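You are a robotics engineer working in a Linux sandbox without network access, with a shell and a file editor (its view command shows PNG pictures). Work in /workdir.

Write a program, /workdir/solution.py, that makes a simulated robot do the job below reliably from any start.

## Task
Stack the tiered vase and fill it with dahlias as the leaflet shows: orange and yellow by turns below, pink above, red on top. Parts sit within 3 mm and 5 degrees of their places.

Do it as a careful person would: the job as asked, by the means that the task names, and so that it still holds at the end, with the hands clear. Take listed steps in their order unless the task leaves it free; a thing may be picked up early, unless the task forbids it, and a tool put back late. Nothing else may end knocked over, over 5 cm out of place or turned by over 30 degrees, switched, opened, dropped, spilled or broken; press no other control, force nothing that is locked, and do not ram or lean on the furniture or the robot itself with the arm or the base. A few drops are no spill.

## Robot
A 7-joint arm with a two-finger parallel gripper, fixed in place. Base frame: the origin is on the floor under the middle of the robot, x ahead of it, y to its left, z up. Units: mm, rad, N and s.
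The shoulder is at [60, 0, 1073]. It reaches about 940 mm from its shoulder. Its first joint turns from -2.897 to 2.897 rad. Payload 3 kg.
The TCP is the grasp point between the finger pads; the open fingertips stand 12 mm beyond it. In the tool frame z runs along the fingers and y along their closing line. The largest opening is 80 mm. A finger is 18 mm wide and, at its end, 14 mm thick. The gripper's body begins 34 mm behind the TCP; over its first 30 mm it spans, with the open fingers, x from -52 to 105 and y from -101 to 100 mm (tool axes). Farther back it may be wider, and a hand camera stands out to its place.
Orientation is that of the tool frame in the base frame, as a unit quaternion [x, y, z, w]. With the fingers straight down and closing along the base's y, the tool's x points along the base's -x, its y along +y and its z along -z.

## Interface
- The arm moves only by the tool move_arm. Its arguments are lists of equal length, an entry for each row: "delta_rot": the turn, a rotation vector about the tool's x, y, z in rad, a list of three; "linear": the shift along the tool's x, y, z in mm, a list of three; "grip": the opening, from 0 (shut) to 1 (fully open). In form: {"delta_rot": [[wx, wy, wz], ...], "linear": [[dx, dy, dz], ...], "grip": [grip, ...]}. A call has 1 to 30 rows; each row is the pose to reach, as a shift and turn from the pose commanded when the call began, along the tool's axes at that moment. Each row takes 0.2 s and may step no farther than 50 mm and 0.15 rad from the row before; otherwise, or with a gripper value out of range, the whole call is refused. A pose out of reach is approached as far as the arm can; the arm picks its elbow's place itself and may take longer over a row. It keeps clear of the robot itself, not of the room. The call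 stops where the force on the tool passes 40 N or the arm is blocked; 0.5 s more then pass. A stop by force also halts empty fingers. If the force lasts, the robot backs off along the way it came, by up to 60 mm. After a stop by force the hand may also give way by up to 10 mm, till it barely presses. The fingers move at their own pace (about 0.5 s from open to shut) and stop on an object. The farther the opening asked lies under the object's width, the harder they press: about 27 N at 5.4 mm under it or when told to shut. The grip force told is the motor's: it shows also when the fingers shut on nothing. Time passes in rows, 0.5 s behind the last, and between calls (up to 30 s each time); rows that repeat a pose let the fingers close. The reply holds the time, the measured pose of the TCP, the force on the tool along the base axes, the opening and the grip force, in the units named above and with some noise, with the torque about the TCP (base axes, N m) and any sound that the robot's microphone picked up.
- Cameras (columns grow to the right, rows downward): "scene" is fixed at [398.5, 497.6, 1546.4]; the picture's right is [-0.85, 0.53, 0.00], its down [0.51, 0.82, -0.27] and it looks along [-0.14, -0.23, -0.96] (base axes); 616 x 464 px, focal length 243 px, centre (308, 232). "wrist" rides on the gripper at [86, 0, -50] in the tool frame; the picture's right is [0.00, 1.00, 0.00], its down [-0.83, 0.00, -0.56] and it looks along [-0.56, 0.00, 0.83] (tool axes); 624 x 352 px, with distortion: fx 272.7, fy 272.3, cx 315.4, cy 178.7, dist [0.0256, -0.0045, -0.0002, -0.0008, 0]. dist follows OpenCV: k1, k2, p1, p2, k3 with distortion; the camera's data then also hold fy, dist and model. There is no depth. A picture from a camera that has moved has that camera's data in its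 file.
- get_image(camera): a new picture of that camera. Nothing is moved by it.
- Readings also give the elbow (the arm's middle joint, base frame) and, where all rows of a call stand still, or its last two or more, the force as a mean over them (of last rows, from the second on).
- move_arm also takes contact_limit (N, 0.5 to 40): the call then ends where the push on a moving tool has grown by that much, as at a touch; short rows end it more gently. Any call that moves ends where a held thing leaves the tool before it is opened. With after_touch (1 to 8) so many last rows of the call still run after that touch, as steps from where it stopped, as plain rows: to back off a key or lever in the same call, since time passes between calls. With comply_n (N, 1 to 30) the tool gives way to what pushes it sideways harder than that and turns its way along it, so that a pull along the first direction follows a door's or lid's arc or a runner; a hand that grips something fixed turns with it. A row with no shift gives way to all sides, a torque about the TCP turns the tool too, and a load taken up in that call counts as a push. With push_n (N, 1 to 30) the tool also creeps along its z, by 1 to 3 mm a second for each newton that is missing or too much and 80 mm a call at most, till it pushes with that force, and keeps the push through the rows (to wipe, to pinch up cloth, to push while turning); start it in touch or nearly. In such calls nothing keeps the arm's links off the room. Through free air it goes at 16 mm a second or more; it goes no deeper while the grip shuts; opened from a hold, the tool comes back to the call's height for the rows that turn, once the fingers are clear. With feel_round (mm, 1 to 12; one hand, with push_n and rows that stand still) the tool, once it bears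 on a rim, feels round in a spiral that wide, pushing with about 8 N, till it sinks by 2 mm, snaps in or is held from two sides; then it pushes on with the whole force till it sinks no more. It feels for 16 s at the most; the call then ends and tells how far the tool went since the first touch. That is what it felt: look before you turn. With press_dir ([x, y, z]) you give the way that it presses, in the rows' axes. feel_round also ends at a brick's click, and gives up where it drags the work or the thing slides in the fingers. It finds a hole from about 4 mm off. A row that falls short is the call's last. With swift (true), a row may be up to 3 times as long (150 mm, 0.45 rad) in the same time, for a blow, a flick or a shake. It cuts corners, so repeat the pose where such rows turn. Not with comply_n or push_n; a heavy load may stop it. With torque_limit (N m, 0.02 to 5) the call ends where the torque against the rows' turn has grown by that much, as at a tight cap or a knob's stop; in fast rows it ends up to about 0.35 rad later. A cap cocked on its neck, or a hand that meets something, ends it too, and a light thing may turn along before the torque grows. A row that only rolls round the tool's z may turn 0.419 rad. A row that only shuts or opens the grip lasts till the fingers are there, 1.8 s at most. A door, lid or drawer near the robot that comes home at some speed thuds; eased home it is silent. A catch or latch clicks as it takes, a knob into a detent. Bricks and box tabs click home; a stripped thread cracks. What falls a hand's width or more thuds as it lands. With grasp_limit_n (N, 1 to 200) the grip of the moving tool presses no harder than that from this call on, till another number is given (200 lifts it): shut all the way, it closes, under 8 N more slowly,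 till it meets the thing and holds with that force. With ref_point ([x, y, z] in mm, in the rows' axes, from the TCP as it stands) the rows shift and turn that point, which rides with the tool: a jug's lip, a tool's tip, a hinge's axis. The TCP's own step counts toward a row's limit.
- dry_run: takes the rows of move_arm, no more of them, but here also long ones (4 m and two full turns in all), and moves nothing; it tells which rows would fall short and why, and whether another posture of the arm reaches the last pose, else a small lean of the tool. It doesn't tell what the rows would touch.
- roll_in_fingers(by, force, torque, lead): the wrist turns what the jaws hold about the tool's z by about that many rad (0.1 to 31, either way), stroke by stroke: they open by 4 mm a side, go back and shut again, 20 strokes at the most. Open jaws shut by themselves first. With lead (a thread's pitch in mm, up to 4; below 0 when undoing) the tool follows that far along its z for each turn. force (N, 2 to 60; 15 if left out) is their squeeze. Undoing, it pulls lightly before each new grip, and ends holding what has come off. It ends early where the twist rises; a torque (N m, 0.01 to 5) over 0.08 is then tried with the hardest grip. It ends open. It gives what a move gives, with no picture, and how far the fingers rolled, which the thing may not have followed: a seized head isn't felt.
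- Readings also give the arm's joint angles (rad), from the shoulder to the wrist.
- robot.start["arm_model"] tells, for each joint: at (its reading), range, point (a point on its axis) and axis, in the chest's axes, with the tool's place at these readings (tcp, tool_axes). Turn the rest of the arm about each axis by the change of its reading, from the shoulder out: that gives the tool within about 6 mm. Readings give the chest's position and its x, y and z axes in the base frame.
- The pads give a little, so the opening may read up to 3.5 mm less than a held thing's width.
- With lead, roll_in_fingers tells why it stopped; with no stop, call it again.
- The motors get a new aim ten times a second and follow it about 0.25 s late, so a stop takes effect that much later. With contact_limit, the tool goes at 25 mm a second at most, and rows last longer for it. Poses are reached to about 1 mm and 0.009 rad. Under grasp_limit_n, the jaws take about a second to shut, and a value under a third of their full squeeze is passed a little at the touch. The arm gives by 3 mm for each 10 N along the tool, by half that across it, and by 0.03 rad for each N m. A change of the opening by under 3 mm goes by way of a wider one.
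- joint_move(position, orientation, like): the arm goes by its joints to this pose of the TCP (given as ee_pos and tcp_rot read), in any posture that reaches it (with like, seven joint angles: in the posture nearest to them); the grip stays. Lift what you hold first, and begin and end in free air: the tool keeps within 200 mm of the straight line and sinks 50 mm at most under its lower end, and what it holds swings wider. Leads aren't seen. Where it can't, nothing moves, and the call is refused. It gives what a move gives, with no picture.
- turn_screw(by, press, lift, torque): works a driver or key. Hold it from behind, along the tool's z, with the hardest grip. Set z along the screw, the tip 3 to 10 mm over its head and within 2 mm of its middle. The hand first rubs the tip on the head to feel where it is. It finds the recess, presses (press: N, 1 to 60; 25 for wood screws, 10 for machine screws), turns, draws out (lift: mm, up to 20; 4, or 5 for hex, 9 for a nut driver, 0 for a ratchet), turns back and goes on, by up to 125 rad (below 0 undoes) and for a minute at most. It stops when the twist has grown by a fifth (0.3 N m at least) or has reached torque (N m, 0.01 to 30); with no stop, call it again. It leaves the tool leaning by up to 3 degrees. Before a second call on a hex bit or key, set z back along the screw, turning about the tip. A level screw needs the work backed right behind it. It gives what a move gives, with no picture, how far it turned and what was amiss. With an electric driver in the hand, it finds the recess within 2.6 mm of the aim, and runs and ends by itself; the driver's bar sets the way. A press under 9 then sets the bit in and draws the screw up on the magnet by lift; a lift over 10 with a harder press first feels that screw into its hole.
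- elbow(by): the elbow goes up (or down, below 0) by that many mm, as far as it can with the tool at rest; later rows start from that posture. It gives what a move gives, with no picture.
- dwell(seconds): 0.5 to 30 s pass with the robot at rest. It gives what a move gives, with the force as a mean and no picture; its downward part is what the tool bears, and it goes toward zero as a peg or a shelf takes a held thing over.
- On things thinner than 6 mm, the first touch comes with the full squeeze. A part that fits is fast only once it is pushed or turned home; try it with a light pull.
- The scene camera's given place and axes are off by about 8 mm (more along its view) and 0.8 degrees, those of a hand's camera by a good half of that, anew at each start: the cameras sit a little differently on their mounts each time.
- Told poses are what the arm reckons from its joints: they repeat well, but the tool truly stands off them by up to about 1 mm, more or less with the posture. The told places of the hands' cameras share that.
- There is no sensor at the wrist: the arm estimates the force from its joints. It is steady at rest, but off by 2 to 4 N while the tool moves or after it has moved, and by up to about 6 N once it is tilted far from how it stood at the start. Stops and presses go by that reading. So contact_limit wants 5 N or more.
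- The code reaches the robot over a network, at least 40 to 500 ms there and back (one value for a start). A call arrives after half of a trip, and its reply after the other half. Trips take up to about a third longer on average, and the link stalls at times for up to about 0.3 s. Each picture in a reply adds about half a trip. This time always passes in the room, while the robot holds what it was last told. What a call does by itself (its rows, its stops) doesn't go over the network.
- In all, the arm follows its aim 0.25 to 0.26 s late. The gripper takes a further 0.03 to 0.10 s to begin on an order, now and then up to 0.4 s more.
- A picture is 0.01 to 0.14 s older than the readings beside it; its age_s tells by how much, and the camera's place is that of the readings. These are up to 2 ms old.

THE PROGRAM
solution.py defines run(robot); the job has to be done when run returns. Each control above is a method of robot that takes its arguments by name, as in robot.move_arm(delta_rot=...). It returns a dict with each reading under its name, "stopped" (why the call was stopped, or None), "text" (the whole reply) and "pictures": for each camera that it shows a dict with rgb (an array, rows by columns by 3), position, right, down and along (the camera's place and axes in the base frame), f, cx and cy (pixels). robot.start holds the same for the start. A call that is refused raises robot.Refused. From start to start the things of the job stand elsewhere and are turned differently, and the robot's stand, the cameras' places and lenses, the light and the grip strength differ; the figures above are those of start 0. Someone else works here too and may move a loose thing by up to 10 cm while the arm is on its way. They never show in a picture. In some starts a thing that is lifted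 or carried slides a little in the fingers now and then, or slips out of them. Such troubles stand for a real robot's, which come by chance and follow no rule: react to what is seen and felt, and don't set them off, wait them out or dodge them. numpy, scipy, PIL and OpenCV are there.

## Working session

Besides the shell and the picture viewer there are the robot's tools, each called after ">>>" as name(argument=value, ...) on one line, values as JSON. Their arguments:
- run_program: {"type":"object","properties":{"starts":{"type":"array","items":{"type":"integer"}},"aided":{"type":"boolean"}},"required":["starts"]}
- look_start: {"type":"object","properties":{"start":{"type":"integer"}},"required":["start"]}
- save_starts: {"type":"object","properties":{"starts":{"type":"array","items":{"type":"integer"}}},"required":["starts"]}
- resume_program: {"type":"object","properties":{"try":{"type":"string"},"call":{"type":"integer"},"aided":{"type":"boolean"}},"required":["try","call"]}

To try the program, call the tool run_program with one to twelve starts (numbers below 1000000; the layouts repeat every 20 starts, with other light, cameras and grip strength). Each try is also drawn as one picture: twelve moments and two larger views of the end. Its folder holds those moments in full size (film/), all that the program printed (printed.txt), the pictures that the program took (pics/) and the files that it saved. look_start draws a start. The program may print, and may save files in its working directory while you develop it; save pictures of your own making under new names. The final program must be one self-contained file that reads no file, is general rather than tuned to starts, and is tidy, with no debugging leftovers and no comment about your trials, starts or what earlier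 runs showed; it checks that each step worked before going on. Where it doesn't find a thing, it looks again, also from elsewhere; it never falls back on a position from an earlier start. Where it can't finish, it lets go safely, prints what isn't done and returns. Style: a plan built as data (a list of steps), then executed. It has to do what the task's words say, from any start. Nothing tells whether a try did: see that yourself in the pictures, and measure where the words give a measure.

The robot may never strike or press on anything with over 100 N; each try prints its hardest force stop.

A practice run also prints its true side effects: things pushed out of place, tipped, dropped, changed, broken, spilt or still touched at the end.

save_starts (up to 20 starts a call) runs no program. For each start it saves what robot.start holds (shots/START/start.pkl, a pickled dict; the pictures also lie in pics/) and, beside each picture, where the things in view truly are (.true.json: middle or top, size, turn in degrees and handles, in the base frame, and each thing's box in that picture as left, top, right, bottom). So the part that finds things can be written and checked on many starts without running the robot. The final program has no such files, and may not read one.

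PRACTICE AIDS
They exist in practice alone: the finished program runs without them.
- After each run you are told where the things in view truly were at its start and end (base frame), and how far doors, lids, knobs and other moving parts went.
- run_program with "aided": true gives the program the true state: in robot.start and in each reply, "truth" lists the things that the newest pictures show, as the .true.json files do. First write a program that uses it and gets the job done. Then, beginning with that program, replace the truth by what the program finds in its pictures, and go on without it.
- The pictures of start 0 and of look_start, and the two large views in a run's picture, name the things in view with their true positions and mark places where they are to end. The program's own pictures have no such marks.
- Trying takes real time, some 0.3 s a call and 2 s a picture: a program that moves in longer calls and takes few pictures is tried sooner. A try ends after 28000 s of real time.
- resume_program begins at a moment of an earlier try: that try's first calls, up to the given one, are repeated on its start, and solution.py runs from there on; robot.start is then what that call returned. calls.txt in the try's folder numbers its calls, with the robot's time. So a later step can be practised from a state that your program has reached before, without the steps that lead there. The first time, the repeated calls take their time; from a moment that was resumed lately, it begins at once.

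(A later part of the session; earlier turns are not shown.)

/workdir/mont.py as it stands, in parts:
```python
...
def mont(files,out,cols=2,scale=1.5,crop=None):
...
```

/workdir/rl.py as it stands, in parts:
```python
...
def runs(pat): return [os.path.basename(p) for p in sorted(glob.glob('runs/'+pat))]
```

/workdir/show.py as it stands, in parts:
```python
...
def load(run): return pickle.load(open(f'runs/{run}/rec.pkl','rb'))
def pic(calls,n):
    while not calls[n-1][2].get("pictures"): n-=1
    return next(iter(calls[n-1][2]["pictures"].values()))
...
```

```bash
cd /workdir && cat src/c_parts.py src/d_arm.py
```

```text
# ----------------------------------------------------------------------------- the parts

TABLE = 760.0
RACK_FLOOR = TABLE + 9.0
HEAD_RADIUS, STEM_RADIUS, STEM_LENGTH = 20.5, 2.6, 98.0     # the length: head's middle to tip
STANDING = (20, 20, 0.4, 0.002, 0.002, 0.2)                 # spread for a thing that stands level


def spout_mouths(count, first, radius, height, lean):
    return [Pose(radius * heading(a) + height * Z, turn(a * Z) @ turn(lean * Y))
            for a in first + np.arange(count) * 2 * np.pi / count]


def spout_edges(mouths, eye):
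    rims = [ring_edge(m, 9.25, eye, 'blue edge', depth=5.0, taper=1.9) for m in mouths]
    return rims + [rod_edge(m(-11 * Z), m(-26 * Z), 7.9, eye, 'white edge', 4, 1.2) for m in mouths]


def rim_probes(mouths):
    return np.vstack([m.p + circle(6.5, 4) for m in mouths])


class Vase:
    """The bottom tier; its origin is on the table, and its x runs through a spout and squares the hole."""
    name = 'vase'
    mouths = spout_mouths(6, 0.0, 81.2, 63.4, deg(17.2))
    face = 52.3
    socket, bore = face - 12.0, 44.4
    yaws = deg(np.arange(0, 60, 4))
    probes = [(circle(73, 24, 9), 'blue', 1.0), (circle(40, 16, face), 'white', 0.7),
              (rim_probes(mouths), 'blue', 0.5), (circle(104, 24, 2), 'blue', -1.0),
              (circle(104, 24, 2), 'white', -0.7), (circle(45, 16, face), 'blue', -0.7)]
    balls = np.vstack([np.c_[circle(33, 8, 26), np.full(8, 27.0)]] + [[*m(-6 * Z), 9.5] for m in mouths])

    @classmethod
    def outline(cls, eye):
        foot = ring_edge(Pose(8 * Z), 85.2, eye, 'blue edge', 72, noise=0.8)
        behind_body = hidden(foot.points, eye, cls.balls)
        return spout_edges(cls.mouths, eye) + [part_of(foot, ~behind_body)]

    @classmethod
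    def hole(cls, eye):
        sides = [turn(k * np.pi / 2 * Z) for k in range(4)]
        line = np.linspace((13.15, -9, cls.face), (13.15, 9, cls.face), 10)
        return [Edge(line @ R.T, np.tile(R[:, 1], (10, 1)), np.tile(-R[:, 0], (10, 1)), 'white edge', 0.6)
                for R in sides]


class SpoutedTier:
    """The middle tier; its origin is at the bottom of its square peg."""
    name = 'spouted tier'
    mouths = spout_mouths(4, deg(45), 41.76, 62.3, deg(14))
    face = 84.0
    socket, bore = face - 10.0, 37.8
    grip_height, width, squeeze = 74.0, 36.0, 25.0
    tip = np.zeros(3)
    yaws = deg(np.arange(0, 90, 6))
    probes = [(circle(14.5, 12, face), 'blue', 1.0), (rim_probes(mouths), 'blue', 1.0),
              (circle(22, 12, 50), 'white', 0.4), (circle(62, 16, 30), 'white', -0.7),
              (circle(62, 16, 62), 'blue', -1.0), (circle(38, 4, 62), 'blue', -0.5)]
    balls = np.array([[0, 0, 24, 23], [0, 0, 45, 24], [0, 0, 68, 19]] + [[*m(-6 * Z), 9.5] for m in mouths])

    @classmethod
    def outline(cls, eye):
        top = Pose(cls.face * Z)
        hole = ring_edge(top, 10.77, eye, 'blue edge', 36)
        hole = part_of(hole._replace(outward=-hole.outward), hole.outward @ eye > 0)
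        edges = [part_of(e, ~hidden(e.points, eye, cls.balls[:3])) for e in spout_edges(cls.mouths, eye)]
        return edges + [ring_edge(top, 18.0, eye, 'blue edge', 48, depth=10.0), hole]


class TopTier:
    """The little bottle on top; its origin is at the bottom of its round peg."""
    name = 'top tier'
    face, bore = 58.0, 41.0
    grip_height, width, squeeze = 28.0, 42.0, 20.0
    tip = np.zeros(3)
    mouths = [Pose(face * Z)]
    yaws = (0.0,)
    probes = [(circle(8, 8, face), 'blue', 1.0), (circle(17, 12, 33), 'white', 0.9),
              (circle(31, 16, 26), 'white', -0.8), (circle(24, 16, 50), 'blue', -1.0)]
    balls = np.array([[0, 0, 26, 21.5], [0, 0, 50, 12]])

    @classmethod
    def outline(cls, eye):
        collar = ring_edge(Pose(cls.face * Z), 11.0, eye, 'blue edge', 32)
        belly = ring_edge(Pose(33.5 * Z), 21.2, eye, 'white edge', 48, depth=15.5)
        return [collar, part_of(belly, ~hidden(belly.points, eye, cls.balls[1:]))]


def find_part(view, part, centre, span, balls=()):
    """The best fit of a part that stands upright near `centre`."""
    fits = [fit([view], part.outline, pose, STANDING, balls=balls)
            for score, pose in search(view, part.probes, centre, span, part.yaws) if score > 0.5]
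    return max(fits, key=lambda f: f.quality, default=Fit(None, 0.0))


class Dahlia:
    """A flower of one colour; its origin is in the middle of its head, and its stem runs down z."""
    width, squeeze = 40.0, 12.0
    tip = -STEM_LENGTH * Z
    balls = np.array([[0, 0, 0, HEAD_RADIUS]] + [[0, 0, -s, 4] for s in range(24, 99, 7)], float)

    def __init__(self, colour):
        self.colour, self.name = colour, colour + ' dahlia'

    def head(self, eye):
        return [ball_edge(np.zeros(3), HEAD_RADIUS - 0.2, eye, self.colour, 40, 1 + 500 / norm(eye))]

    def held_head(self, eye):
        edge = ball_edge(np.zeros(3), HEAD_RADIUS, eye, self.colour, 60, 3.0)
        return [part_of(edge, edge.outward[:, 2] < -0.3)]

    def held_outline(self, eye):
        end = ball_edge(self.tip + STEM_RADIUS * Z, STEM_RADIUS, eye, 'green', 20, 0.7)
        stem = rod_edge(-36 * Z, self.tip + 4 * Z, STEM_RADIUS, eye, 'green', 14)
        return self.held_head(eye) + [stem, part_of(end, end.outward[:, 2] < -0.25)]


DAHLIAS = {colour: Dahlia(colour) for colour in PETALS}


def find_heads(view, dahlia, centre, span, leeway=3.0):
    """The places of the heads of one colour that lie near the height of `centre`."""
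    ticks = np.arange(-span, span + 1, 2.5)
    spots = (centre + ticks[:, None, None] * X + ticks[None, :, None] * Y).reshape(-1, 3)
    spots = spots[view.sample(dahlia.colour, spots) > 0.3]
    toward = unit(view.camera.p - spots)
    across = unit(np.cross(toward, view.camera.R[:, 0]))
    facing_axes = np.stack([across, np.cross(toward, across), toward], 1)

    def share(radius, count):
        return view.sample(dahlia.colour, spots[:, None] + circle(radius, count) @ facing_axes).mean(-1)

    scores = 0.3 * share(9, 6) + 0.7 * share(17, 14) - 0.8 * share(25, 14)
    heads = []
    while len(scores) and scores.max() > 0.55:
        spot = spots[scores.argmax()]
        log('    head', dahlia.colour, scores.max(), spot)  #DEV
        scores[norm(spots - spot, axis=-1) < 25] = 0
        reaches = np.ceil(np.array([6, 4, 3, 2.5]) * view.scale(spot))
        head = fit([view], dahlia.head, Pose(spot), (15, 15, leeway, 1e-3, 1e-3, 1e-3), reaches)
        log('        ', head.quality, head.pose.p)  #DEV
        shade = view.shade(head.pose(np.vstack([circle(radius, 16) for radius in (4, 8, 12)])))
        if head.quality > 0.7 and min(PETALS, key=lambda name: norm(shade - PETALS[name])) == dahlia.colour:
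            heads.append(head.pose.p)
    return heads


def same_hold(before, now):
    """Whether the petals of a held dahlia lie alike in two views."""
    column, row = np.rint(now.project(now.tool(12 * X + 4 * Z))).astype(int)
    for left in (column - 36, column):
        patch = before.channel('grain')[row - 28:row + 28, left:left + 36]
        match = cv2.matchTemplate(now.channel('grain')[row - 29:row + 29, left - 1:left + 37], patch,
                                  cv2.TM_CCOEFF_NORMED)
        lines = np.array([match[1], match[:, 1]])
        shift = 0.5 * (lines[:, 0] - lines[:, 2]) / np.minimum(lines @ (1, -2, 1), -1e-6)
        log('    same', match[1, 1], shift)  #DEV
        if match[1, 1] < 0.45 or np.abs(shift).max() > 0.45:
            return False
    return True


def held_dahlia(views, dahlia, guess):
    """Measures a dahlia in the tool frame, from views in which it has not moved in the fingers."""
    views = [view.from_tool() for view in views]
    head = fit(views, dahlia.held_head, guess, (1.0, 0.5, 6, 1e-3, 1e-3, 1e-3), (24, 12, 6)).pose.p
    grid = np.meshgrid(deg(np.arange(-24, 24.1, 0.6)), deg(np.arange(-45, 45.1, 1.0)), 0.0)
    leans = turn(np.stack(grid, -1).reshape(-1, 3))
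    downs = -leans @ guess.axis
    side = unit(np.cross(downs, views[0].camera.p - head))[:, None]

    def green(first, last, aside=0.0):
        pixels = views[0].project(head + downs[:, None] * np.linspace(first, last, 6)[:, None] + aside * side)
        return np.mean([view.at('green', pixels).mean(-1) for view in views], axis=0)

    end = STEM_LENGTH
    score = (green(34, 80, 1.5) + green(34, 80, -1.5) - 0.4 * (green(45, end, 5.5) + green(45, end, -5.5))
             + green(end - 9, end - 2) - green(end + 3, end + 10) + 2 * (downs @ -guess.axis - 1))
    start = Pose(head, leans[score.argmax()] @ guess.R)
    return fit(views, dahlia.held_outline, guess, (0.7, 0.5, 6, 0.3, 0.5, 1e-3), (4, 3, 2, 2), start=start)


# ----------------------------------------------------------------------------- the arm

SHOULDER = np.array([60.0, 0.0, 1073.0])
FULL_OPENING = 80.0
ROW_TIME = 0.2
FINGERS_DOWN = fingers_down(0.0)


class Trouble(Exception):
    """A step did not go as it should."""


def hand_boxes(opening):
    """The hand as boxes (low corner, high corner) in the tool frame."""
    half = opening / 2
    boxes = [((-30, -101, -105), (30, 101, -34)), ((62, -24, -100), (108, 24, -34)),
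             ((28, -24, -100), (65, 24, -50)), ((-52, -22, -90), (-28, 22, -40)),
             ((-55, -55, -330), (55, 55, -100)),
             ((-10, half, -8), (10, half + 15, 12)), ((-10, -half - 15, -8), (10, -half, 12)),
             ((-11, half, -34), (11, half + 28, -8)), ((-11, -half - 28, -34), (11, -half, -8))]
    return np.array(boxes, float)


def hand_corners(tool, opening):
    boxes = hand_boxes(opening)
    picks = np.array([[i, j, k] for i in (0, 1) for j in (0, 1) for k in (0, 1)])
    return tool(boxes[:, picks, [0, 1, 2]].reshape(-1, 3))


def hand_clearance(tool, opening, balls):
    """The least distance between the hand and the balls."""
    if not len(balls):
        return np.inf
    boxes = hand_boxes(opening)
    centres = tool.inv()(balls[:, :3])[:, None]
    outside = np.maximum(boxes[:, 0] - centres, centres - boxes[:, 1])
    distance = norm(np.maximum(outside, 0), axis=-1) + np.minimum(outside.max(-1), 0)
    return float((distance - balls[:, 3:]).min())


def wrist_roll(tool):
    """How far the last joint is from the middle of its range, near enough."""
    level = swing(tool.axis, -Z) @ tool.R
    return wrap(azimuth(-level[:, 0]) - azimuth(tool.p - SHOULDER) - deg(45))


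def strain(tool):
    """Zero for a pose well within the arm's reach and the wrist's range; it grows by mm beyond."""
    flange = tool(-205 * Z) - SHOULDER
    along = flange @ tool.axis
    wrist = np.hypot(along, norm(flange - along * tool.axis) - 88)
    return max(0.0, wrist - 690) + 100 * max(0.0, abs(wrist_roll(tool)) - deg(140))


def rows_between(start, goal, speed):
    """Poses along a straight line that starts and ends softly, turning the way the wrist can."""
    spin = wrist_roll(goal) - wrist_roll(start) + wrap(azimuth(goal.p - SHOULDER) - azimuth(start.p - SHOULDER))
    rest = rotvec_of(goal.R @ (turn(spin * Z) @ start.R).T)
    steps = max(norm(goal.p - start.p) / (speed * ROW_TIME), (abs(spin) + norm(rest)) / 0.135)
    pace = np.ones(int(np.ceil(steps)) + 1)
    pace[[0, -1]] = 0.5
    return [Pose(start.p + t * (goal.p - start.p), turn(t * rest) @ turn(t * spin * Z) @ start.R)
            for t in np.cumsum(pace) / pace.sum()]


class Arm:
    """The robot's controls in terms of tool poses in the base frame."""

    def __init__(self, robot):
        self.robot = robot
        self.opening = FULL_OPENING
        self.mount, self.cast = Pose(), np.zeros(2)
        self.note(robot.start)

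    def note(self, reply):
        self.reply = reply
        self.tool = Pose(reply['ee_pos'], Rotation.from_quat(reply['tcp_rot']).as_matrix())
        self.gap = reply['finger_gap']

    def send(self, rows, **options):
        """Runs the rows; returns False if the robot stopped them."""
        while rows:
            steps = [self.tool.inv() @ row for row in rows[:20]]
            self.note(self.robot.move_arm(
                delta_rot=[rotvec_of(step.R).tolist() for step in steps],
                linear=[step.p.tolist() for step in steps],
                grip=[self.opening / FULL_OPENING] * len(steps), **options))
            if self.reply['stopped']:
                log('STOP', self.reply['stopped'], self.tool.p, self.reply['wrist_force'], self.gap)  #DEV
                return False
            if norm(self.tool.p - rows[len(steps) - 1].p) > 8:
                log('SHORT', self.tool.p, rows[len(steps) - 1].p, self.reply['joint angles'])  #DEV
                return False
            rows = rows[20:]
        return True

    def go(self, *goals, speed=200.0):
        """Moves through free air."""
        rows = []
        for goal in goals:
            rows += rows_between(rows[-1] if rows else self.tool, goal, speed)
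        if not self.send(rows):
            raise Trouble(f"the arm did not get to {np.rint(goals[-1].p)}: {self.reply['stopped']}")

    def feel(self, goal, speed, limit=6.0):
        """Moves slowly and stops at a touch; returns whether it got there untouched."""
        return self.send(rows_between(self.tool, goal, speed), contact_limit=limit)

    def open(self, opening):
        self.opening = min(opening, FULL_OPENING)
        self.send([self.tool] * 2)

    def shut(self, force):
        self.opening = 0.0
        self.send([self.tool] * 5, grasp_limit_n=force)

    def raise_elbow(self):
        """Brings the elbow back over the line from shoulder to hand if it has wandered aside."""
        across = unit(np.cross(Z, self.tool.p - SHOULDER))
        if abs((self.reply['elbow'] - SHOULDER) @ across) > 130:
            log('elbow', self.reply['elbow'], self.reply['joint angles'])  #DEV
            self.note(self.robot.elbow(by=150))
            log('   ->', self.reply['elbow'], self.reply['joint angles'])  #DEV

    def look(self):
        view = View(self.robot.get_image(camera='wrist')['pictures']['wrist'], self.mount, self.cast)
        self.tool = view.tool
        return view


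def viewpoint(target, facing, pitch, distance):
    """The tool pose from which the camera sees the target clear of the fingers; it leans out for a far one."""
    sight = CAMERA_ON_TOOL(distance * unit(np.array([0.0, -0.13, 1.0])))
    sideways = unit(np.cross(target - SHOULDER, Z))
    for lean in deg(np.arange(0, 41, 4)):
        R = turn(lean * sideways) @ fingers_down(facing, pitch)
        tool = Pose(target - R @ sight, R)
        if not strain(tool):
            break
    return tool
```

```bash
cd /workdir && cat src/e_job.py src/z_dev.py build.py
```

```text
# ----------------------------------------------------------------------------- the job

Thing = namedtuple('Thing', 'kind pose')
Step = namedtuple('Step', 'action kind host spout', defaults=(None, None, 0))

PLAN = [
    Step('survey'),
    Step('stack', SpoutedTier, Vase),
    Step('stack', TopTier, SpoutedTier),
    *[Step('plant', DAHLIAS[colour], Vase, spout) for spout, colour in enumerate(['orange', 'yellow'] * 3)],
    *[Step('plant', DAHLIAS['pink'], SpoutedTier, spout) for spout in range(4)],
    Step('plant', DAHLIAS['red'], TopTier),
]
HEAD_IN_RACK = 869.0
ROLLS = deg(np.arange(0, 360, 10))
NUDGES = np.array([(0, 0, 0), (0, 0, 0), (1.5, 0, 0), (-1.5, 0, 0), (0, 1.2, 0), (0, -1.2, 0), (3, 0, 0), (-3, 0, 0)])


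def balls_of(things):
    rows = [np.c_[thing.pose(thing.kind.balls[:, :3]), thing.kind.balls[:, 3]] for thing in things]
    return np.vstack(rows) if rows else np.zeros((0, 4))


class Job:
    """What is known of the table, and the actions of the plan."""

    def __init__(self, robot):
        self.arm = Arm(robot)
        self.vase = None            # the vase's pose
        self.back = None            # level direction across the table, toward the leaflet
        self.placed = {}            # step -> the part it put in, with its pose on the vase
        self.loose = []             # the parts that wait on the table
        self.held = None            # the part in the fingers, with its pose in the tool frame
        self.hold_views = []        # the views since it last moved in the fingers

    # -- what stands where

    def pose_of(self, tier):
        if tier is Vase:
            return self.vase
        return self.vase @ next(thing.pose for thing in self.placed.values() if thing.kind is tier)

    def built(self):
        return [Thing(Vase, self.vase)] + [Thing(t.kind, self.vase @ t.pose) for t in self.placed.values()]

    def obstacles(self, but=None):
        things = self.loose + (self.built() if self.vase else [])
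        return balls_of([thing for thing in things if thing is not but])

    def in_the_way(self):
        """Balls that stand for the fingers and what they hold."""
        half = self.arm.gap / 2
        fingers = [[*self.arm.tool((0, side * (half + y), z)), radius] for side in (-1, 1)
                   for y, z, radius in ((7, 3, 14), (14, -14, 17), (28, -30, 20))]
        held = [Thing(self.held.kind, self.arm.tool @ self.held.pose)] if self.held else []
        return np.vstack([fingers, balls_of(held)])

    def clearance(self, tool, opening, balls):
        """Room round the hand: to the balls, the table, and the leaflet that leans behind the vase."""
        corners = hand_corners(tool, opening)
        heights = corners[:, 2] - TABLE
        leaflet = 105 + 0.5 * heights - (corners - self.vase.p) @ self.back
        return min(hand_clearance(tool, opening, balls), heights.min() + 8, 0.9 * leaflet.min())

    def merit(self, tools, opening, balls):
        """How good a sequence of tool poses is, in mm of room."""
        room = min(self.clearance(tool, opening, balls) for tool in tools)
        return min(room, 12 + 0.15 * room, 18) - max(map(strain, tools)) - abs(wrist_roll(tools[0]))

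    # -- getting about

    def travel(self, goal):
        """Goes up, across above everything on the way, and down to the goal."""
        start, balls = self.arm.tool, self.obstacles()
        way = (goal.p - start.p)[:2]
        share = np.clip((balls[:, :2] - start.p[:2]) @ way / max(way @ way, 1.0), 0, 1)
        aside = norm(balls[:, :2] - start.p[:2] - share[:, None] * way, axis=-1)
        tops = balls[:, 2] + balls[:, 3]
        height = tops[aside < 160].max(initial=HEAD_IN_RACK + HEAD_RADIUS) + 45
        if self.held:
            hang = norm(self.held.pose(self.held.kind.tip))
            height = max(height, tops[aside < 90].max(initial=TABLE + 45) + hang + 20)
        if not self.held and max(start.p[2], goal.p[2]) > height:
            height = max(height, min(start.p[2], goal.p[2]))
        stops = [start.shifted((height - start.p[2]) * Z)] if height > start.p[2] + 2 else []
        if height > goal.p[2] + 2:
            above = goal.shifted((height - goal.p[2]) * Z)
            stops.append(above if strain(above) < 10 else Pose(above.p, swing(goal.axis, -Z) @ goal.R))
        self.arm.go(*stops, goal)

    def look_at(self, target, facing, pitch, distance):
        self.travel(viewpoint(target, facing, pitch, distance))
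        return self.arm.look()

    # -- the survey

    def survey(self, step):
        self.find_vase()
        self.calibrate()
        self.take_stock()

    def find_vase(self):
        """Looks where the scene camera suggests, and failing that all round."""
        scene = View(self.arm.robot.get_image(camera='scene')['pictures']['scene'])
        middle = SHOULDER * (1, 1, 0) + TABLE * Z
        spots = [pose.p for _, pose in search(scene, Vase.probes, middle, 800, cell=8, count=1)
                 if 400 < norm(pose.p - middle) < 750]
        for spot in spots + list(middle + 560 * heading(deg([20, 65, -25, 110, -70]))):
            facing = azimuth(spot - SHOULDER)
            view = self.look_at(spot - 30 * heading(facing), facing, deg(-10), 410)
            found = find_part(view, Vase, spot, 350)
            if found.quality > 0.45:
                self.vase, self.back = found.pose, heading(facing)
                self.loose = []
                self.spot_parts(view, spot, 450)
                self.square_up()
                return
        raise Trouble('the vase is not to be seen')

    def square_up(self):
        """Takes the table's direction from the row in which the parts are laid out."""
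        places = np.array([thing.pose.p[:2] for thing in self.loose]).reshape(-1, 2)
        if len(places) > 1 and np.ptp(places, axis=0).max() > 280:
            across = np.r_[np.linalg.svd(places - places.mean(0))[2][1], 0.0]
            self.back = across * np.sign(across @ (self.vase.p - SHOULDER))

    def calibrate(self):
        """Finds the camera's true place on the hand, and its white, from views round the vase."""
        views = [self.look_at(self.vase(20 * Z), azimuth(self.back) + deg(facing), deg(pitch), distance)
                 for facing, pitch, distance in ((-65, 0, 240), (0, -25, 230), (0, 12, 260), (75, 0, 240))]
        found = fit(views, Vase.outline, self.vase, STANDING, (16, 12, 10, 8, 6, 4, 3, 2, 2),
                    mount_spread=(5, 5, 7, 0.008, 0.008, 0.008))
        if found.quality < 0.75:
            raise Trouble('the views of the vase do not agree')
        self.arm.mount = views[0].told.inv() @ views[0].camera
        turns = [found.pose @ upright(0 * Z, deg(60 * k)) for k in range(6)]
        holes = [fit(views, Vase.hole, pose, np.full(6, 1e-3), (2,)).quality for pose in turns[:3]]
        right = np.cross(self.back, Z)
        self.vase = max(turns[int(np.argmax(holes))::3], key=lambda pose: pose.R[:, 0] @ right)
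        glaze = [view.chroma[tuple(np.rint(view.project(self.vase(circle(38, 24, Vase.face)))).astype(int).T[::-1])]
                 for view in views]
        self.arm.cast = self.arm.cast + 0.7 * np.median(glaze, axis=(0, 1))
        log('calib', found.quality, self.vase.p, np.degrees(azimuth(self.vase.R[:, 0])), self.arm.mount.p, np.degrees(rotvec_of(self.arm.mount.R)), holes, self.arm.cast)  #DEV

    def wanted(self):
        return [step.kind for step in PLAN if step.kind and step not in self.placed]

    def spot_parts(self, view, centre, span):
        """Adds the parts that the view shows to the stock."""
        for kind in set(self.wanted()):
            if isinstance(kind, Dahlia):
                poses = [Pose(p) for p in find_heads(view, kind, np.r_[centre[:2], HEAD_IN_RACK], span)]
            else:
                found = find_part(view, kind, np.r_[centre[:2], RACK_FLOOR], span)
                poses = [found.pose] if found.quality > 0.65 else []
            for pose in poses:
                if norm((pose.p - self.vase.p)[:2]) > 125:
                    self.loose = [t for t in self.loose if norm((t.pose.p - pose.p)[:2]) > 30] + [Thing(kind, pose)]

    def take_stock(self):
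        """Looks over the table on both sides of the vase till all parts that are wanted are seen."""
        self.loose = []
        places = [(280, -50, 0), (-280, -50, 0), (420, -40, 20), (-420, -40, -20), (150, -90, -30), (-150, -90, 30)]
        for count, (right, back, facing) in enumerate(places, 1):
            centre = self.vase.p + right * np.cross(self.back, Z) + back * self.back + 40 * Z
            self.spot_parts(self.look_at(centre, azimuth(self.back) + deg(facing), deg(-15), 310), centre, 330)
            kinds = [thing.kind for thing in self.loose]
            if count > 1 and all(kinds.count(kind) >= self.wanted().count(kind) for kind in self.wanted()):
                break
        if not self.placed:
            self.square_up()
        log('stock', count, np.degrees(azimuth(self.back)), [(t.kind.name[:3], t.pose.p.round().tolist()) for t in self.loose])  #DEV

    # -- picking up

    def refind(self, view, thing):
        """The pose of a loose part in a close view of it."""
        kind = thing.kind
        if isinstance(kind, Dahlia):
            heads = find_heads(view, kind, np.r_[thing.pose.p[:2], HEAD_IN_RACK], 25, 0.5)
            return Pose(heads[0]) if heads else None
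        found = find_part(view, kind, np.r_[thing.pose.p[:2], RACK_FLOOR], 25, self.in_the_way())
        log('refind', kind.name, found.quality)  #DEV
        if found.quality < 0.6:
            return None
        yaw = azimuth(thing.pose.R[:, 0])
        return upright(found.pose.p, yaw + wrap(azimuth(found.pose.R[:, 0]) - yaw, np.pi / 2) * (kind is SpoutedTier))

    def best_pick(self, kind, grips):
        """The part of that kind, and the grip (a tool pose in its frame), that leave the hand most room."""
        options = []
        for thing in [thing for thing in self.loose if thing.kind is kind]:
            balls = self.obstacles(but=thing)
            for grip in grips:
                tool = thing.pose @ grip
                merit = self.merit([tool], kind.width + 16, balls) - strain(tool.shifted(150 * Z))
                options.append((merit, thing, grip))
        if not options:
            raise Trouble(f'no {kind.name} is to be seen')
        return max(options, key=lambda option: option[0])

    def pick(self, thing, grip):
        kind = thing.kind
        log('pick', kind.name, thing.pose.p, 'roll', np.degrees(wrist_roll(thing.pose @ grip)))  #DEV
        rise = max(65.0, HEAD_IN_RACK + 45 - (thing.pose @ grip).p[2]) * Z
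        self.arm.opening = kind.width + 16
        self.travel((thing.pose @ grip).shifted(rise))
        self.arm.raise_elbow()
        self.loose.remove(thing)
        for lift in (rise, 0.45 * rise):
            pose = self.refind(self.arm.look(), thing)
            if pose is None:
                raise Trouble(f'the {kind.name} is no longer where it was')
            log('  seen', pose.p, pose.p - thing.pose.p)  #DEV
            thing = Thing(kind, pose)
            if lift is rise:
                self.arm.go((pose @ grip).shifted(rise), speed=60)
            if not self.arm.feel((pose @ grip).shifted(0.45 * rise * (lift is rise)), 25, 8):
                raise Trouble(f'the hand met something on its way down to the {kind.name}')
        self.arm.shut(kind.squeeze)
        log('  grip', self.arm.gap, self.arm.tool.inv()(pose.p), self.arm.reply['wrist_force'])  #DEV
        if abs(self.arm.gap - kind.width) > 4:
            raise Trouble(f'the fingers did not close on the {kind.name}')
        seen = self.arm.tool.inv() @ pose
        self.held = Thing(kind, Pose(seen.p * (1, 0, 1), seen.R))
        self.hold_views = []
        self.arm.go(self.arm.tool.shifted(45 * Z), speed=50)
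        self.measure_held(self.arm.look())

    # -- putting in

    def track_vase(self, view):
        balls = np.vstack([self.in_the_way(), balls_of(self.built()[1:])])
        found = fit([view], Vase.outline, self.vase, (3, 3, 0.3, 0.002, 0.002, 0.03), (5, 3, 2, 2), balls=balls)
        log('  vase', found.quality, found.pose.p - self.vase.p, np.degrees(rotvec_of(self.vase.R.T @ found.pose.R))[2])  #DEV
        if found.quality < 0.5:
            raise Trouble('the vase is not where it was')
        self.vase = found.pose

    def track_tier(self, view, tier):
        if tier is Vase:
            return self.vase
        balls = np.vstack([self.in_the_way(), balls_of([t for t in self.built()[1:] if t.kind is not tier])])
        found = fit([view], tier.outline, self.pose_of(tier), (0.7, 0.7, 0.3, 0.003, 0.003, 0.03), (4, 3, 2), balls=balls)
        log('  tier', found.quality, found.pose.p - self.pose_of(tier).p, np.degrees(rotvec_of(self.pose_of(tier).R.T @ found.pose.R))[2])  #DEV
        if found.quality < 0.4:
            raise Trouble(f'the {tier.name} is not in its place')
        return found.pose

    def measure_held(self, view):
        kind = self.held.kind
        if isinstance(kind, Dahlia):
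            unmoved = self.hold_views and same_hold(self.hold_views[-1], view)
            self.hold_views = self.hold_views[-3:] + [view] if unmoved else [view]
            found = held_dahlia(self.hold_views, kind, self.held.pose)
        else:
            found = fit([view.from_tool()], kind.outline, self.held.pose, (0.7, 0.3, 0.7, 0.004, 0.01, 0.02), (8, 5, 3, 2))
        pose = found.pose
        log('  held', found.quality, pose.p, 'tip', pose(kind.tip), 'turn', np.degrees(rotvec_of(pose.R @ self.held.pose.R.T)), self.arm.gap, len(self.hold_views))  #DEV
        if found.quality < 0.3:
            raise Trouble(f'the {kind.name} cannot be made out in the fingers')
        return pose

    def insert(self, host, seat, depth):
        """Steers the held part into `seat`, its pose in the host's frame at the bottom of a hole."""
        def goal(height, nudge=0 * Z):
            aim = host_pose @ seat @ Pose(height * Z)
            return (aim @ grip.inv()).shifted(self.arm.tool.R @ nudge)

        def offset(point=0 * Z):
            return (host_pose @ seat).inv()((self.arm.tool @ grip)(point)) - point

        kind, grip, host_pose = self.held.kind, self.held.pose, self.pose_of(host)
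        self.travel(goal(depth + 16))
        for nudge in NUDGES:
            for _ in range(4):
                view = self.arm.look()
                grip = self.measure_held(view)
                self.track_vase(view)
                host_pose = self.track_tier(view, host)
                miss = offset(kind.tip) - depth * Z
                log('  miss', miss)  #DEV
                if norm(miss[:2]) < 1.5 and miss[2] < 7:
                    break
                self.arm.go(goal(depth + 4), speed=40)
            else:
                raise Trouble(f'the {kind.name} does not hold still over its hole')
            self.arm.go(goal(depth + 3, nudge), speed=20)
            if self.arm.feel(goal(depth - 5, nudge), 6) and depth > 20:
                self.arm.feel(goal(5), 20)
            if offset()[2] < depth - 3:
                self.arm.feel(goal(-0.5), 6)
            log('  in', offset(), self.arm.reply['wrist_force'], self.arm.reply['joint angles'])  #DEV
            if offset()[2] < (5.0 if depth > 20 else 2.5):
                break
            self.arm.go(goal(depth + 5), speed=40)
        else:
            raise Trouble(f'the {kind.name} does not go into its hole')
        self.arm.look()
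        self.arm.open(kind.width + 12)
        self.held = None
        self.arm.go(self.arm.tool.shifted(60 * (host_pose @ seat).axis), speed=80)
        self.arm.look()
        return Thing(kind, self.vase.inv() @ host_pose @ seat)

    def stack(self, step):
        kind, host = step.kind, step.host
        rolls = ROLLS[::9] if kind is SpoutedTier else ROLLS
        if not self.held:
            self.pick(*self.best_pick(kind, [Pose(kind.grip_height * Z, fingers_down(roll)) for roll in rolls])[1:])
        seats = [upright(host.socket * Z, roll) for roll in rolls]
        tools = [self.pose_of(host) @ seat @ self.held.pose.inv() for seat in seats]
        merits = [self.merit([tool], kind.width + 12, balls_of(self.loose)) for tool in tools]
        self.placed[step] = self.insert(host, seats[int(np.argmax(merits))], host.face - host.socket)

    def best_seat(self, step, grip):
        """The roll of a dahlia in its spout that leaves the hand most room; returns (merit, seat)."""
        mouth, depth = step.host.mouths[step.spout], step.host.bore
        host, balls = self.pose_of(step.host), self.obstacles()
        others = balls[norm(balls[:, :3] - host(mouth.p), axis=-1) > 12]
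        options = []
        for roll in ROLLS:
            seat = mouth @ upright((STEM_LENGTH - depth) * Z, roll)
            tools = [host @ seat @ Pose(height * Z) @ grip.inv() for height in (0, depth + 16)]
            blind = hidden((host @ mouth)(circle(8, 6)), tools[1](CAMERA_ON_TOOL.p), others).mean()
            options.append((self.merit(tools, 52, balls) - 20 * blind, seat))
        return max(options, key=lambda option: option[0])

    def plant(self, step):
        if not self.held:
            options = []
            for pitch in deg([0, 8, -8, 16, -16, 24]):
                merit, thing, grip = self.best_pick(step.kind, [Pose(R=fingers_down(roll, -pitch)) for roll in ROLLS])
                merit = min(merit, self.best_seat(step, grip.inv())[0]) - 20 * abs(pitch)
                options.append((merit, thing, grip))
            log('plant', step.kind.name, step.host.name, step.spout, np.array([o[0] for o in options]))  #DEV
            self.pick(*max(options, key=lambda option: option[0])[1:])
        self.placed[step] = self.insert(step.host, self.best_seat(step, self.held.pose)[1], step.host.bore)

    def recover(self):
        """Gets the hand clear after a trouble and looks the table over again."""
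        if self.held and abs(self.arm.gap - self.held.kind.width) > 6:
            self.held = None
        if not self.held:
            self.arm.open(self.arm.gap + 12 if self.arm.gap > 30 else 56)
        self.arm.go(self.arm.tool.shifted(max(0.0, 1000 - self.arm.tool.p[2]) * Z), speed=100)
        self.arm.robot.get_image(camera='scene')  #DEV
        self.arm.look()  #DEV
        view = self.look_at(self.vase.p, azimuth(self.back), deg(-15), 370)
        found = find_part(view, Vase, self.vase.p, 150, self.in_the_way())
        log('revase', found.quality, found.pose.p - self.vase.p)  #DEV
        if found.quality > 0.4:
            yaw = azimuth(self.vase.R[:, 0])
            self.vase = upright(found.pose.p, yaw + wrap(azimuth(found.pose.R[:, 0]) - yaw, deg(60)))
        if not self.held:
            self.take_stock()


def run(robot):
    job = Job(robot)
    for step in PLAN:
        for attempt in range(2):
            try:
                if attempt and job.vase:
                    job.recover()
                getattr(job, step.action)(step)
                break
            except Trouble as trouble:
                log('TROUBLE', trouble)  #DEV
                print(trouble)
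        else:
            if step.action != 'plant':
                return


# ---- development wrapper
import pickle as _pickle, traceback as _tb
_LOG = []
_N = [0]
def log(*a):
    def f(x):
        if isinstance(x, (float, np.floating)): return f'{x:.2f}'
        if isinstance(x, np.ndarray): return str(np.round(x.astype(float), 2).tolist())
        return str(x)
    _LOG.append(f'{_N[0]:3d} ' + ' '.join(map(f, a)))
class _Rec:
    def __init__(s, robot):
        s._r = robot; s.start = robot.start; s.Refused = robot.Refused; s.calls = []
    def __getattr__(s, name):
        def call(**kw):
            r = getattr(s._r, name)(**kw); _N[0] += 1
            s.calls.append((name, kw, r))
            t = r.get('text') or ''
            for line in t.splitlines():
                if 'sound' in line or 'hear' in line: log('SOUND', line)
            return r
        return call
_run = run
def run(robot):
    rec = _Rec(robot)
    try:
        _run(rec)
    except Exception:
        log(_tb.format_exc()); print(_tb.format_exc()[-400:])
    open('log.txt', 'w').write('\n'.join(_LOG) + '\n')
    _pickle.dump((rec.start, rec.calls), open('rec.pkl', 'wb'))
import sys,re
mode=sys.argv[1] if len(sys.argv)>1 else 'dev'
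src=''.join(open(f'src/{n}.py').read() for n in ('a_geo','b_see','c_parts','d_arm','e_job'))
dev=src+(open(sys.argv[2]).read() if mode=='exp' else '')+open('src/z_dev.py').read()
open('core.py','w').write(src+open('src/z_dev.py').read())
final=''.join(l for l in src.splitlines(True) if not l.rstrip().endswith('#DEV'))
open('solution.py','w').write(final if mode=='final' else dev)
compile(open('solution.py').read(),'solution.py','exec')
print(mode,len(final.splitlines()),'lines')
```

```bash
cd /workdir && python build.py final && cat show.py rl.py && ls runs runs/012* | head -60 && ls shots | head -30
```

```text
final 1006 lines
import sys,pickle,numpy as np
from mont import mont
def load(run): return pickle.load(open(f'runs/{run}/rec.pkl','rb'))
def pic(calls,n):
    while not calls[n-1][2].get("pictures"): n-=1
    return next(iter(calls[n-1][2]["pictures"].values()))
if __name__=='__main__':
    st,calls=load(sys.argv[1]); crop=eval(sys.argv[2]); cols=int(sys.argv[3]); sc=float(sys.argv[4])
    mont([pic(calls,int(n))['rgb'] for n in sys.argv[5:]],'tmp/a.png',cols,sc,crop)
from core import *
from show import *
import re,ast,glob,os
np.set_printoptions(precision=2,suppress=True,linewidth=200)
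class Run:
    def __init__(s,run):
        s.name=run; s.start,s.calls=load(run); s.lines=[l.rstrip() for l in open(f'runs/{run}/log.txt')]
        c=[l for l in s.lines if ' calib ' in l][-1]; v=[ast.literal_eval(x) for x in re.findall(r'\[[^\]]*\]',c)]
        s.mount=Pose(v[1],turn(deg(v[2]))); s.cast=np.array(v[4])
    def view(s,n): return View(pic(s.calls,n),s.mount,s.cast)
    def truth(s,n):
        while not s.calls[n-1][2].get('pictures'): n-=1
        return s.calls[n-1][2].get('truth')
    def events(s):
        for l in s.lines:
            w=l.split()
            if len(w)>1 and w[0].isdigit(): yield int(w[0]),w[1],w[2:],[np.array(ast.literal_eval(x)) for x in re.findall(r"\[[-0-9.e]+(?:, [-0-9.e]+)*\]",l)]
def runs(pat): return [os.path.basename(p) for p in sorted(glob.glob('runs/'+pat))]
runs:
002_start1
003_start0
004_start0
005_start0
006_start0
007_start0
007_start1
007_start10
007_start13
007_start14
007_start16
007_start2
007_start4
007_start5
007_start6
008_start0
009_start0
009_start1
009_start2
009_start3
009_start4
009_start5
010_start10
010_start11
010_start6
010_start7
010_start8
010_start9
011_start1012
011_start2013
011_start3014
011_start4015
011_start5016
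011_start6017
011_start7018
011_start8019
012_start100
012_start1068
012_start1189
012_start1310
012_start1431
012_start221
012_start342
012_start463
012_start584
012_start705
012_start826
012_start947
013_start0
013_start1
013_start16
013_start2
014_start0
014_start1
014_start16
014_start2
014_start4
014_start5

0
1
10
11
12
13
14
15
16
17
18
19
2
3
4
5
6
7
8
9
```

View /workdir/start0/pics/000_scene.png

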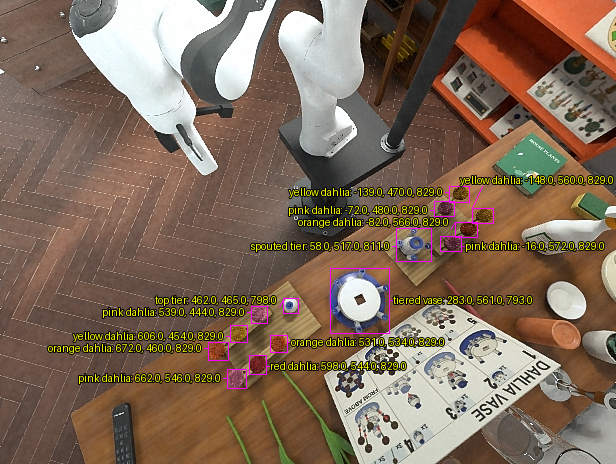

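```bash
cd /workdir && cat > t16.py <<'EOF'
from rl import *
from mont import mont
ims=[]
for name in runs('012*'):
    st,calls=load(name)
    idx=[i+1 for i,c in enumerate(calls) if c[0]=='get_image' and 'wrist' in c[2]['pictures']]
    ims.append(pic(calls,idx[0])['rgb'])
    print(name, idx[:8], len(calls))
mont(ims,'tmp/a.png',3,1.0,None)
EOF
python t16.py; cat mont.py; sed -n 1,60p runs/012_start100/log.txt | cut -c1-220
```

```text
012_start100 [3, 5, 7, 9, 11, 13, 15, 17] 295
012_start1068 [3, 5, 7, 9, 11, 13, 15, 17] 293
012_start1189 [3, 5, 7, 9, 11, 13, 15, 17] 295
012_start1310 [3, 5, 7, 9, 12, 16, 18, 20] 26
012_start1431 [3, 5, 7, 9, 11, 13, 15, 17] 321
012_start221 [3, 5, 7, 9, 11, 13, 15, 17] 297
012_start342 [3, 5, 7, 9, 11, 13, 15, 17] 293
012_start463 [3, 5, 7, 9, 11, 13, 15, 17] 313
012_start584 [3, 5, 7, 9, 11, 13, 15, 17] 295
012_start705 [3, 5, 7, 9, 11, 13, 15, 17] 295
012_start826 [3, 5, 7, 9, 11, 13, 15, 17] 295
012_start947 [3, 5, 7, 9, 11, 13, 15, 17] 293
import sys
from PIL import Image
import numpy as np
def mont(files,out,cols=2,scale=1.5,crop=None):
    ims=[Image.open(f).convert('RGB') if isinstance(f,str) else Image.fromarray(f) for f in files]
    if crop: ims=[i.crop(crop) for i in ims]
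    ims=[i.resize((int(i.width*scale),int(i.height*scale)),Image.BICUBIC) for i in ims]
    w=max(i.width for i in ims);h=max(i.height for i in ims)
    rows=(len(ims)+cols-1)//cols
    M=Image.new('RGB',(w*cols,h*rows))
    for k,i in enumerate(ims): M.paste(i,((k%cols)*w,(k//cols)*h))
    M.save(out)
if __name__=='__main__':
    mont(sys.argv[4:],sys.argv[1],int(sys.argv[2]),float(sys.argv[3]))
  3     head yellow 0.99 [609.5, 453.0, 869.0]
  3          0.69 [609.69, 454.68, 870.11]
  3     head red 1.00 [602.0, 545.5, 869.0]
  3          0.97 [605.21, 547.22, 867.2]
  3     head pink 1.00 [542.0, 440.5, 869.0]
  3          1.00 [542.51, 441.74, 867.02]
  3     head pink 1.00 [667.0, 545.5, 869.0]
  3          0.93 [667.68, 546.4, 867.16]
  3     head pink 0.59 [-25.5, 568.0, 869.0]
  3          0.95 [-27.28, 568.3, 868.82]
  3     head orange 0.95 [529.5, 533.0, 869.0]
  3          0.97 [529.47, 532.45, 870.32]
 11 calib 0.88 [283.22, 561.07, 760.28] -9.03 [-3.52, 0.8, 7.03] [-0.28, -0.16, 0.41] [0.25, 0.20625, 1.0] [0.02, 0.07]
 13     head yellow 1.00 [608.42, 452.05, 869.0]
 13          0.97 [608.08, 454.12, 870.01]
 13     head yellow 0.60 [815.92, 672.05, 869.0]
 13          0.28 [816.7, 671.2, 868.97]
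 13     head yellow 0.57 [870.92, 649.55, 869.0]
 13          0.23 [872.27, 650.56, 869.12]
 13     head red 1.00 [600.92, 544.55, 869.0]
 13          1.00 [600.49, 545.59, 867.71]
 13     head pink 1.00 [538.42, 442.05, 869.0]
 13          1.00 [539.31, 442.12, 867.75]
 13     head pink 1.00 [663.42, 544.55, 869.0]
 13          1.00 [663.67, 543.96, 868.78]
 13     head orange 1.00 [530.92, 529.55, 869.0]
 13          1.00 [531.03, 531.79, 868.53]
 13     head orange 0.99 [673.42, 462.05, 869.0]
 13          0.95 [674.04, 461.03, 870.44]
 15     head yellow 1.00 [-141.11, 467.68, 869.0]
 15          1.00 [-138.49, 468.39, 869.63]
 15     head yellow 1.00 [-151.11, 557.68, 869.0]
 15          0.97 [-147.07, 556.66, 870.75]
 15     head pink 1.00 [-71.11, 480.18, 869.0]
 15          1.00 [-70.75, 480.95, 867.58]
 15     head pink 1.00 [-16.11, 570.18, 869.0]
 15          1.00 [-15.21, 571.04, 868.51]
 15     head orange 1.00 [-81.11, 562.68, 869.0]
 15          1.00 [-81.45, 564.32, 869.67]
 15 stock 2 87.34 [('top', [463.0, 465.0, 769.0]), ('yel', [608.0, 454.0, 870.0]), ('red', [600.0, 546.0, 868.0]), ('pin', [539.0, 442.0, 868.0]), ('pin', [664.0, 544.0, 869.0]), ('ora', [531.0, 532.0, 869.0]), ('ora', [
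 15 pick spouted tier [58.35, 516.98, 768.91] roll 50.20
 17 refind spouted tier 0.84
 17   seen [58.04, 516.59, 769.1] [-0.31, -0.38, 0.19]
 20 refind spouted tier 0.69
 20   seen [58.05, 516.66, 769.05] [0.01, 0.07, -0.05]
 22   grip 36.00 [-0.0, -0.15, 74.45] [0.1, -0.7, 0.3]
 24   held 0.52 [-0.18, -0.15, 74.01] tip [-0.18, -0.15, 74.01] turn [-0.16, -0.34, -0.23] 36.00 0
 26   held 0.54 [0.11, -0.24, 74.1] tip [0.11, -0.24, 74.1] turn [-0.05, -0.07, -0.08] 36.00 0
 26   vase 0.82 [-0.29, -0.05, 0.14] 0.01
 26   miss [1.4, 0.21, 16.13]
 28   held 0.53 [0.2, -0.31, 74.18] tip [0.2, -0.31, 74.18] turn [-0.02, 0.07, 0.09] 36.00 0
 28   vase 0.82 [0.07, -0.27, 0.18] -0.01
 28   miss [-0.98, -0.4, 3.92]
 31   in [-0.58, -0.32, -0.08] [0.6, -1.0, -0.6] [1.258, 0.436, -0.068, 2.014, 0.054, 0.696, -0.267]
 35 pick top tier [462.71, 464.85, 768.98] roll -75.35
 37 refind top tier 0.97
 37   seen [462.76, 464.88, 768.98] [0.04, 0.04, -0.01]
 40 refind top tier 0.84
 40   seen [462.56, 464.91, 769.56] [-0.19, 0.03, 0.58]
 42   grip 41.50 [-0.3, -0.77, 28.04] [1.0, -0.9, -0.8]
```

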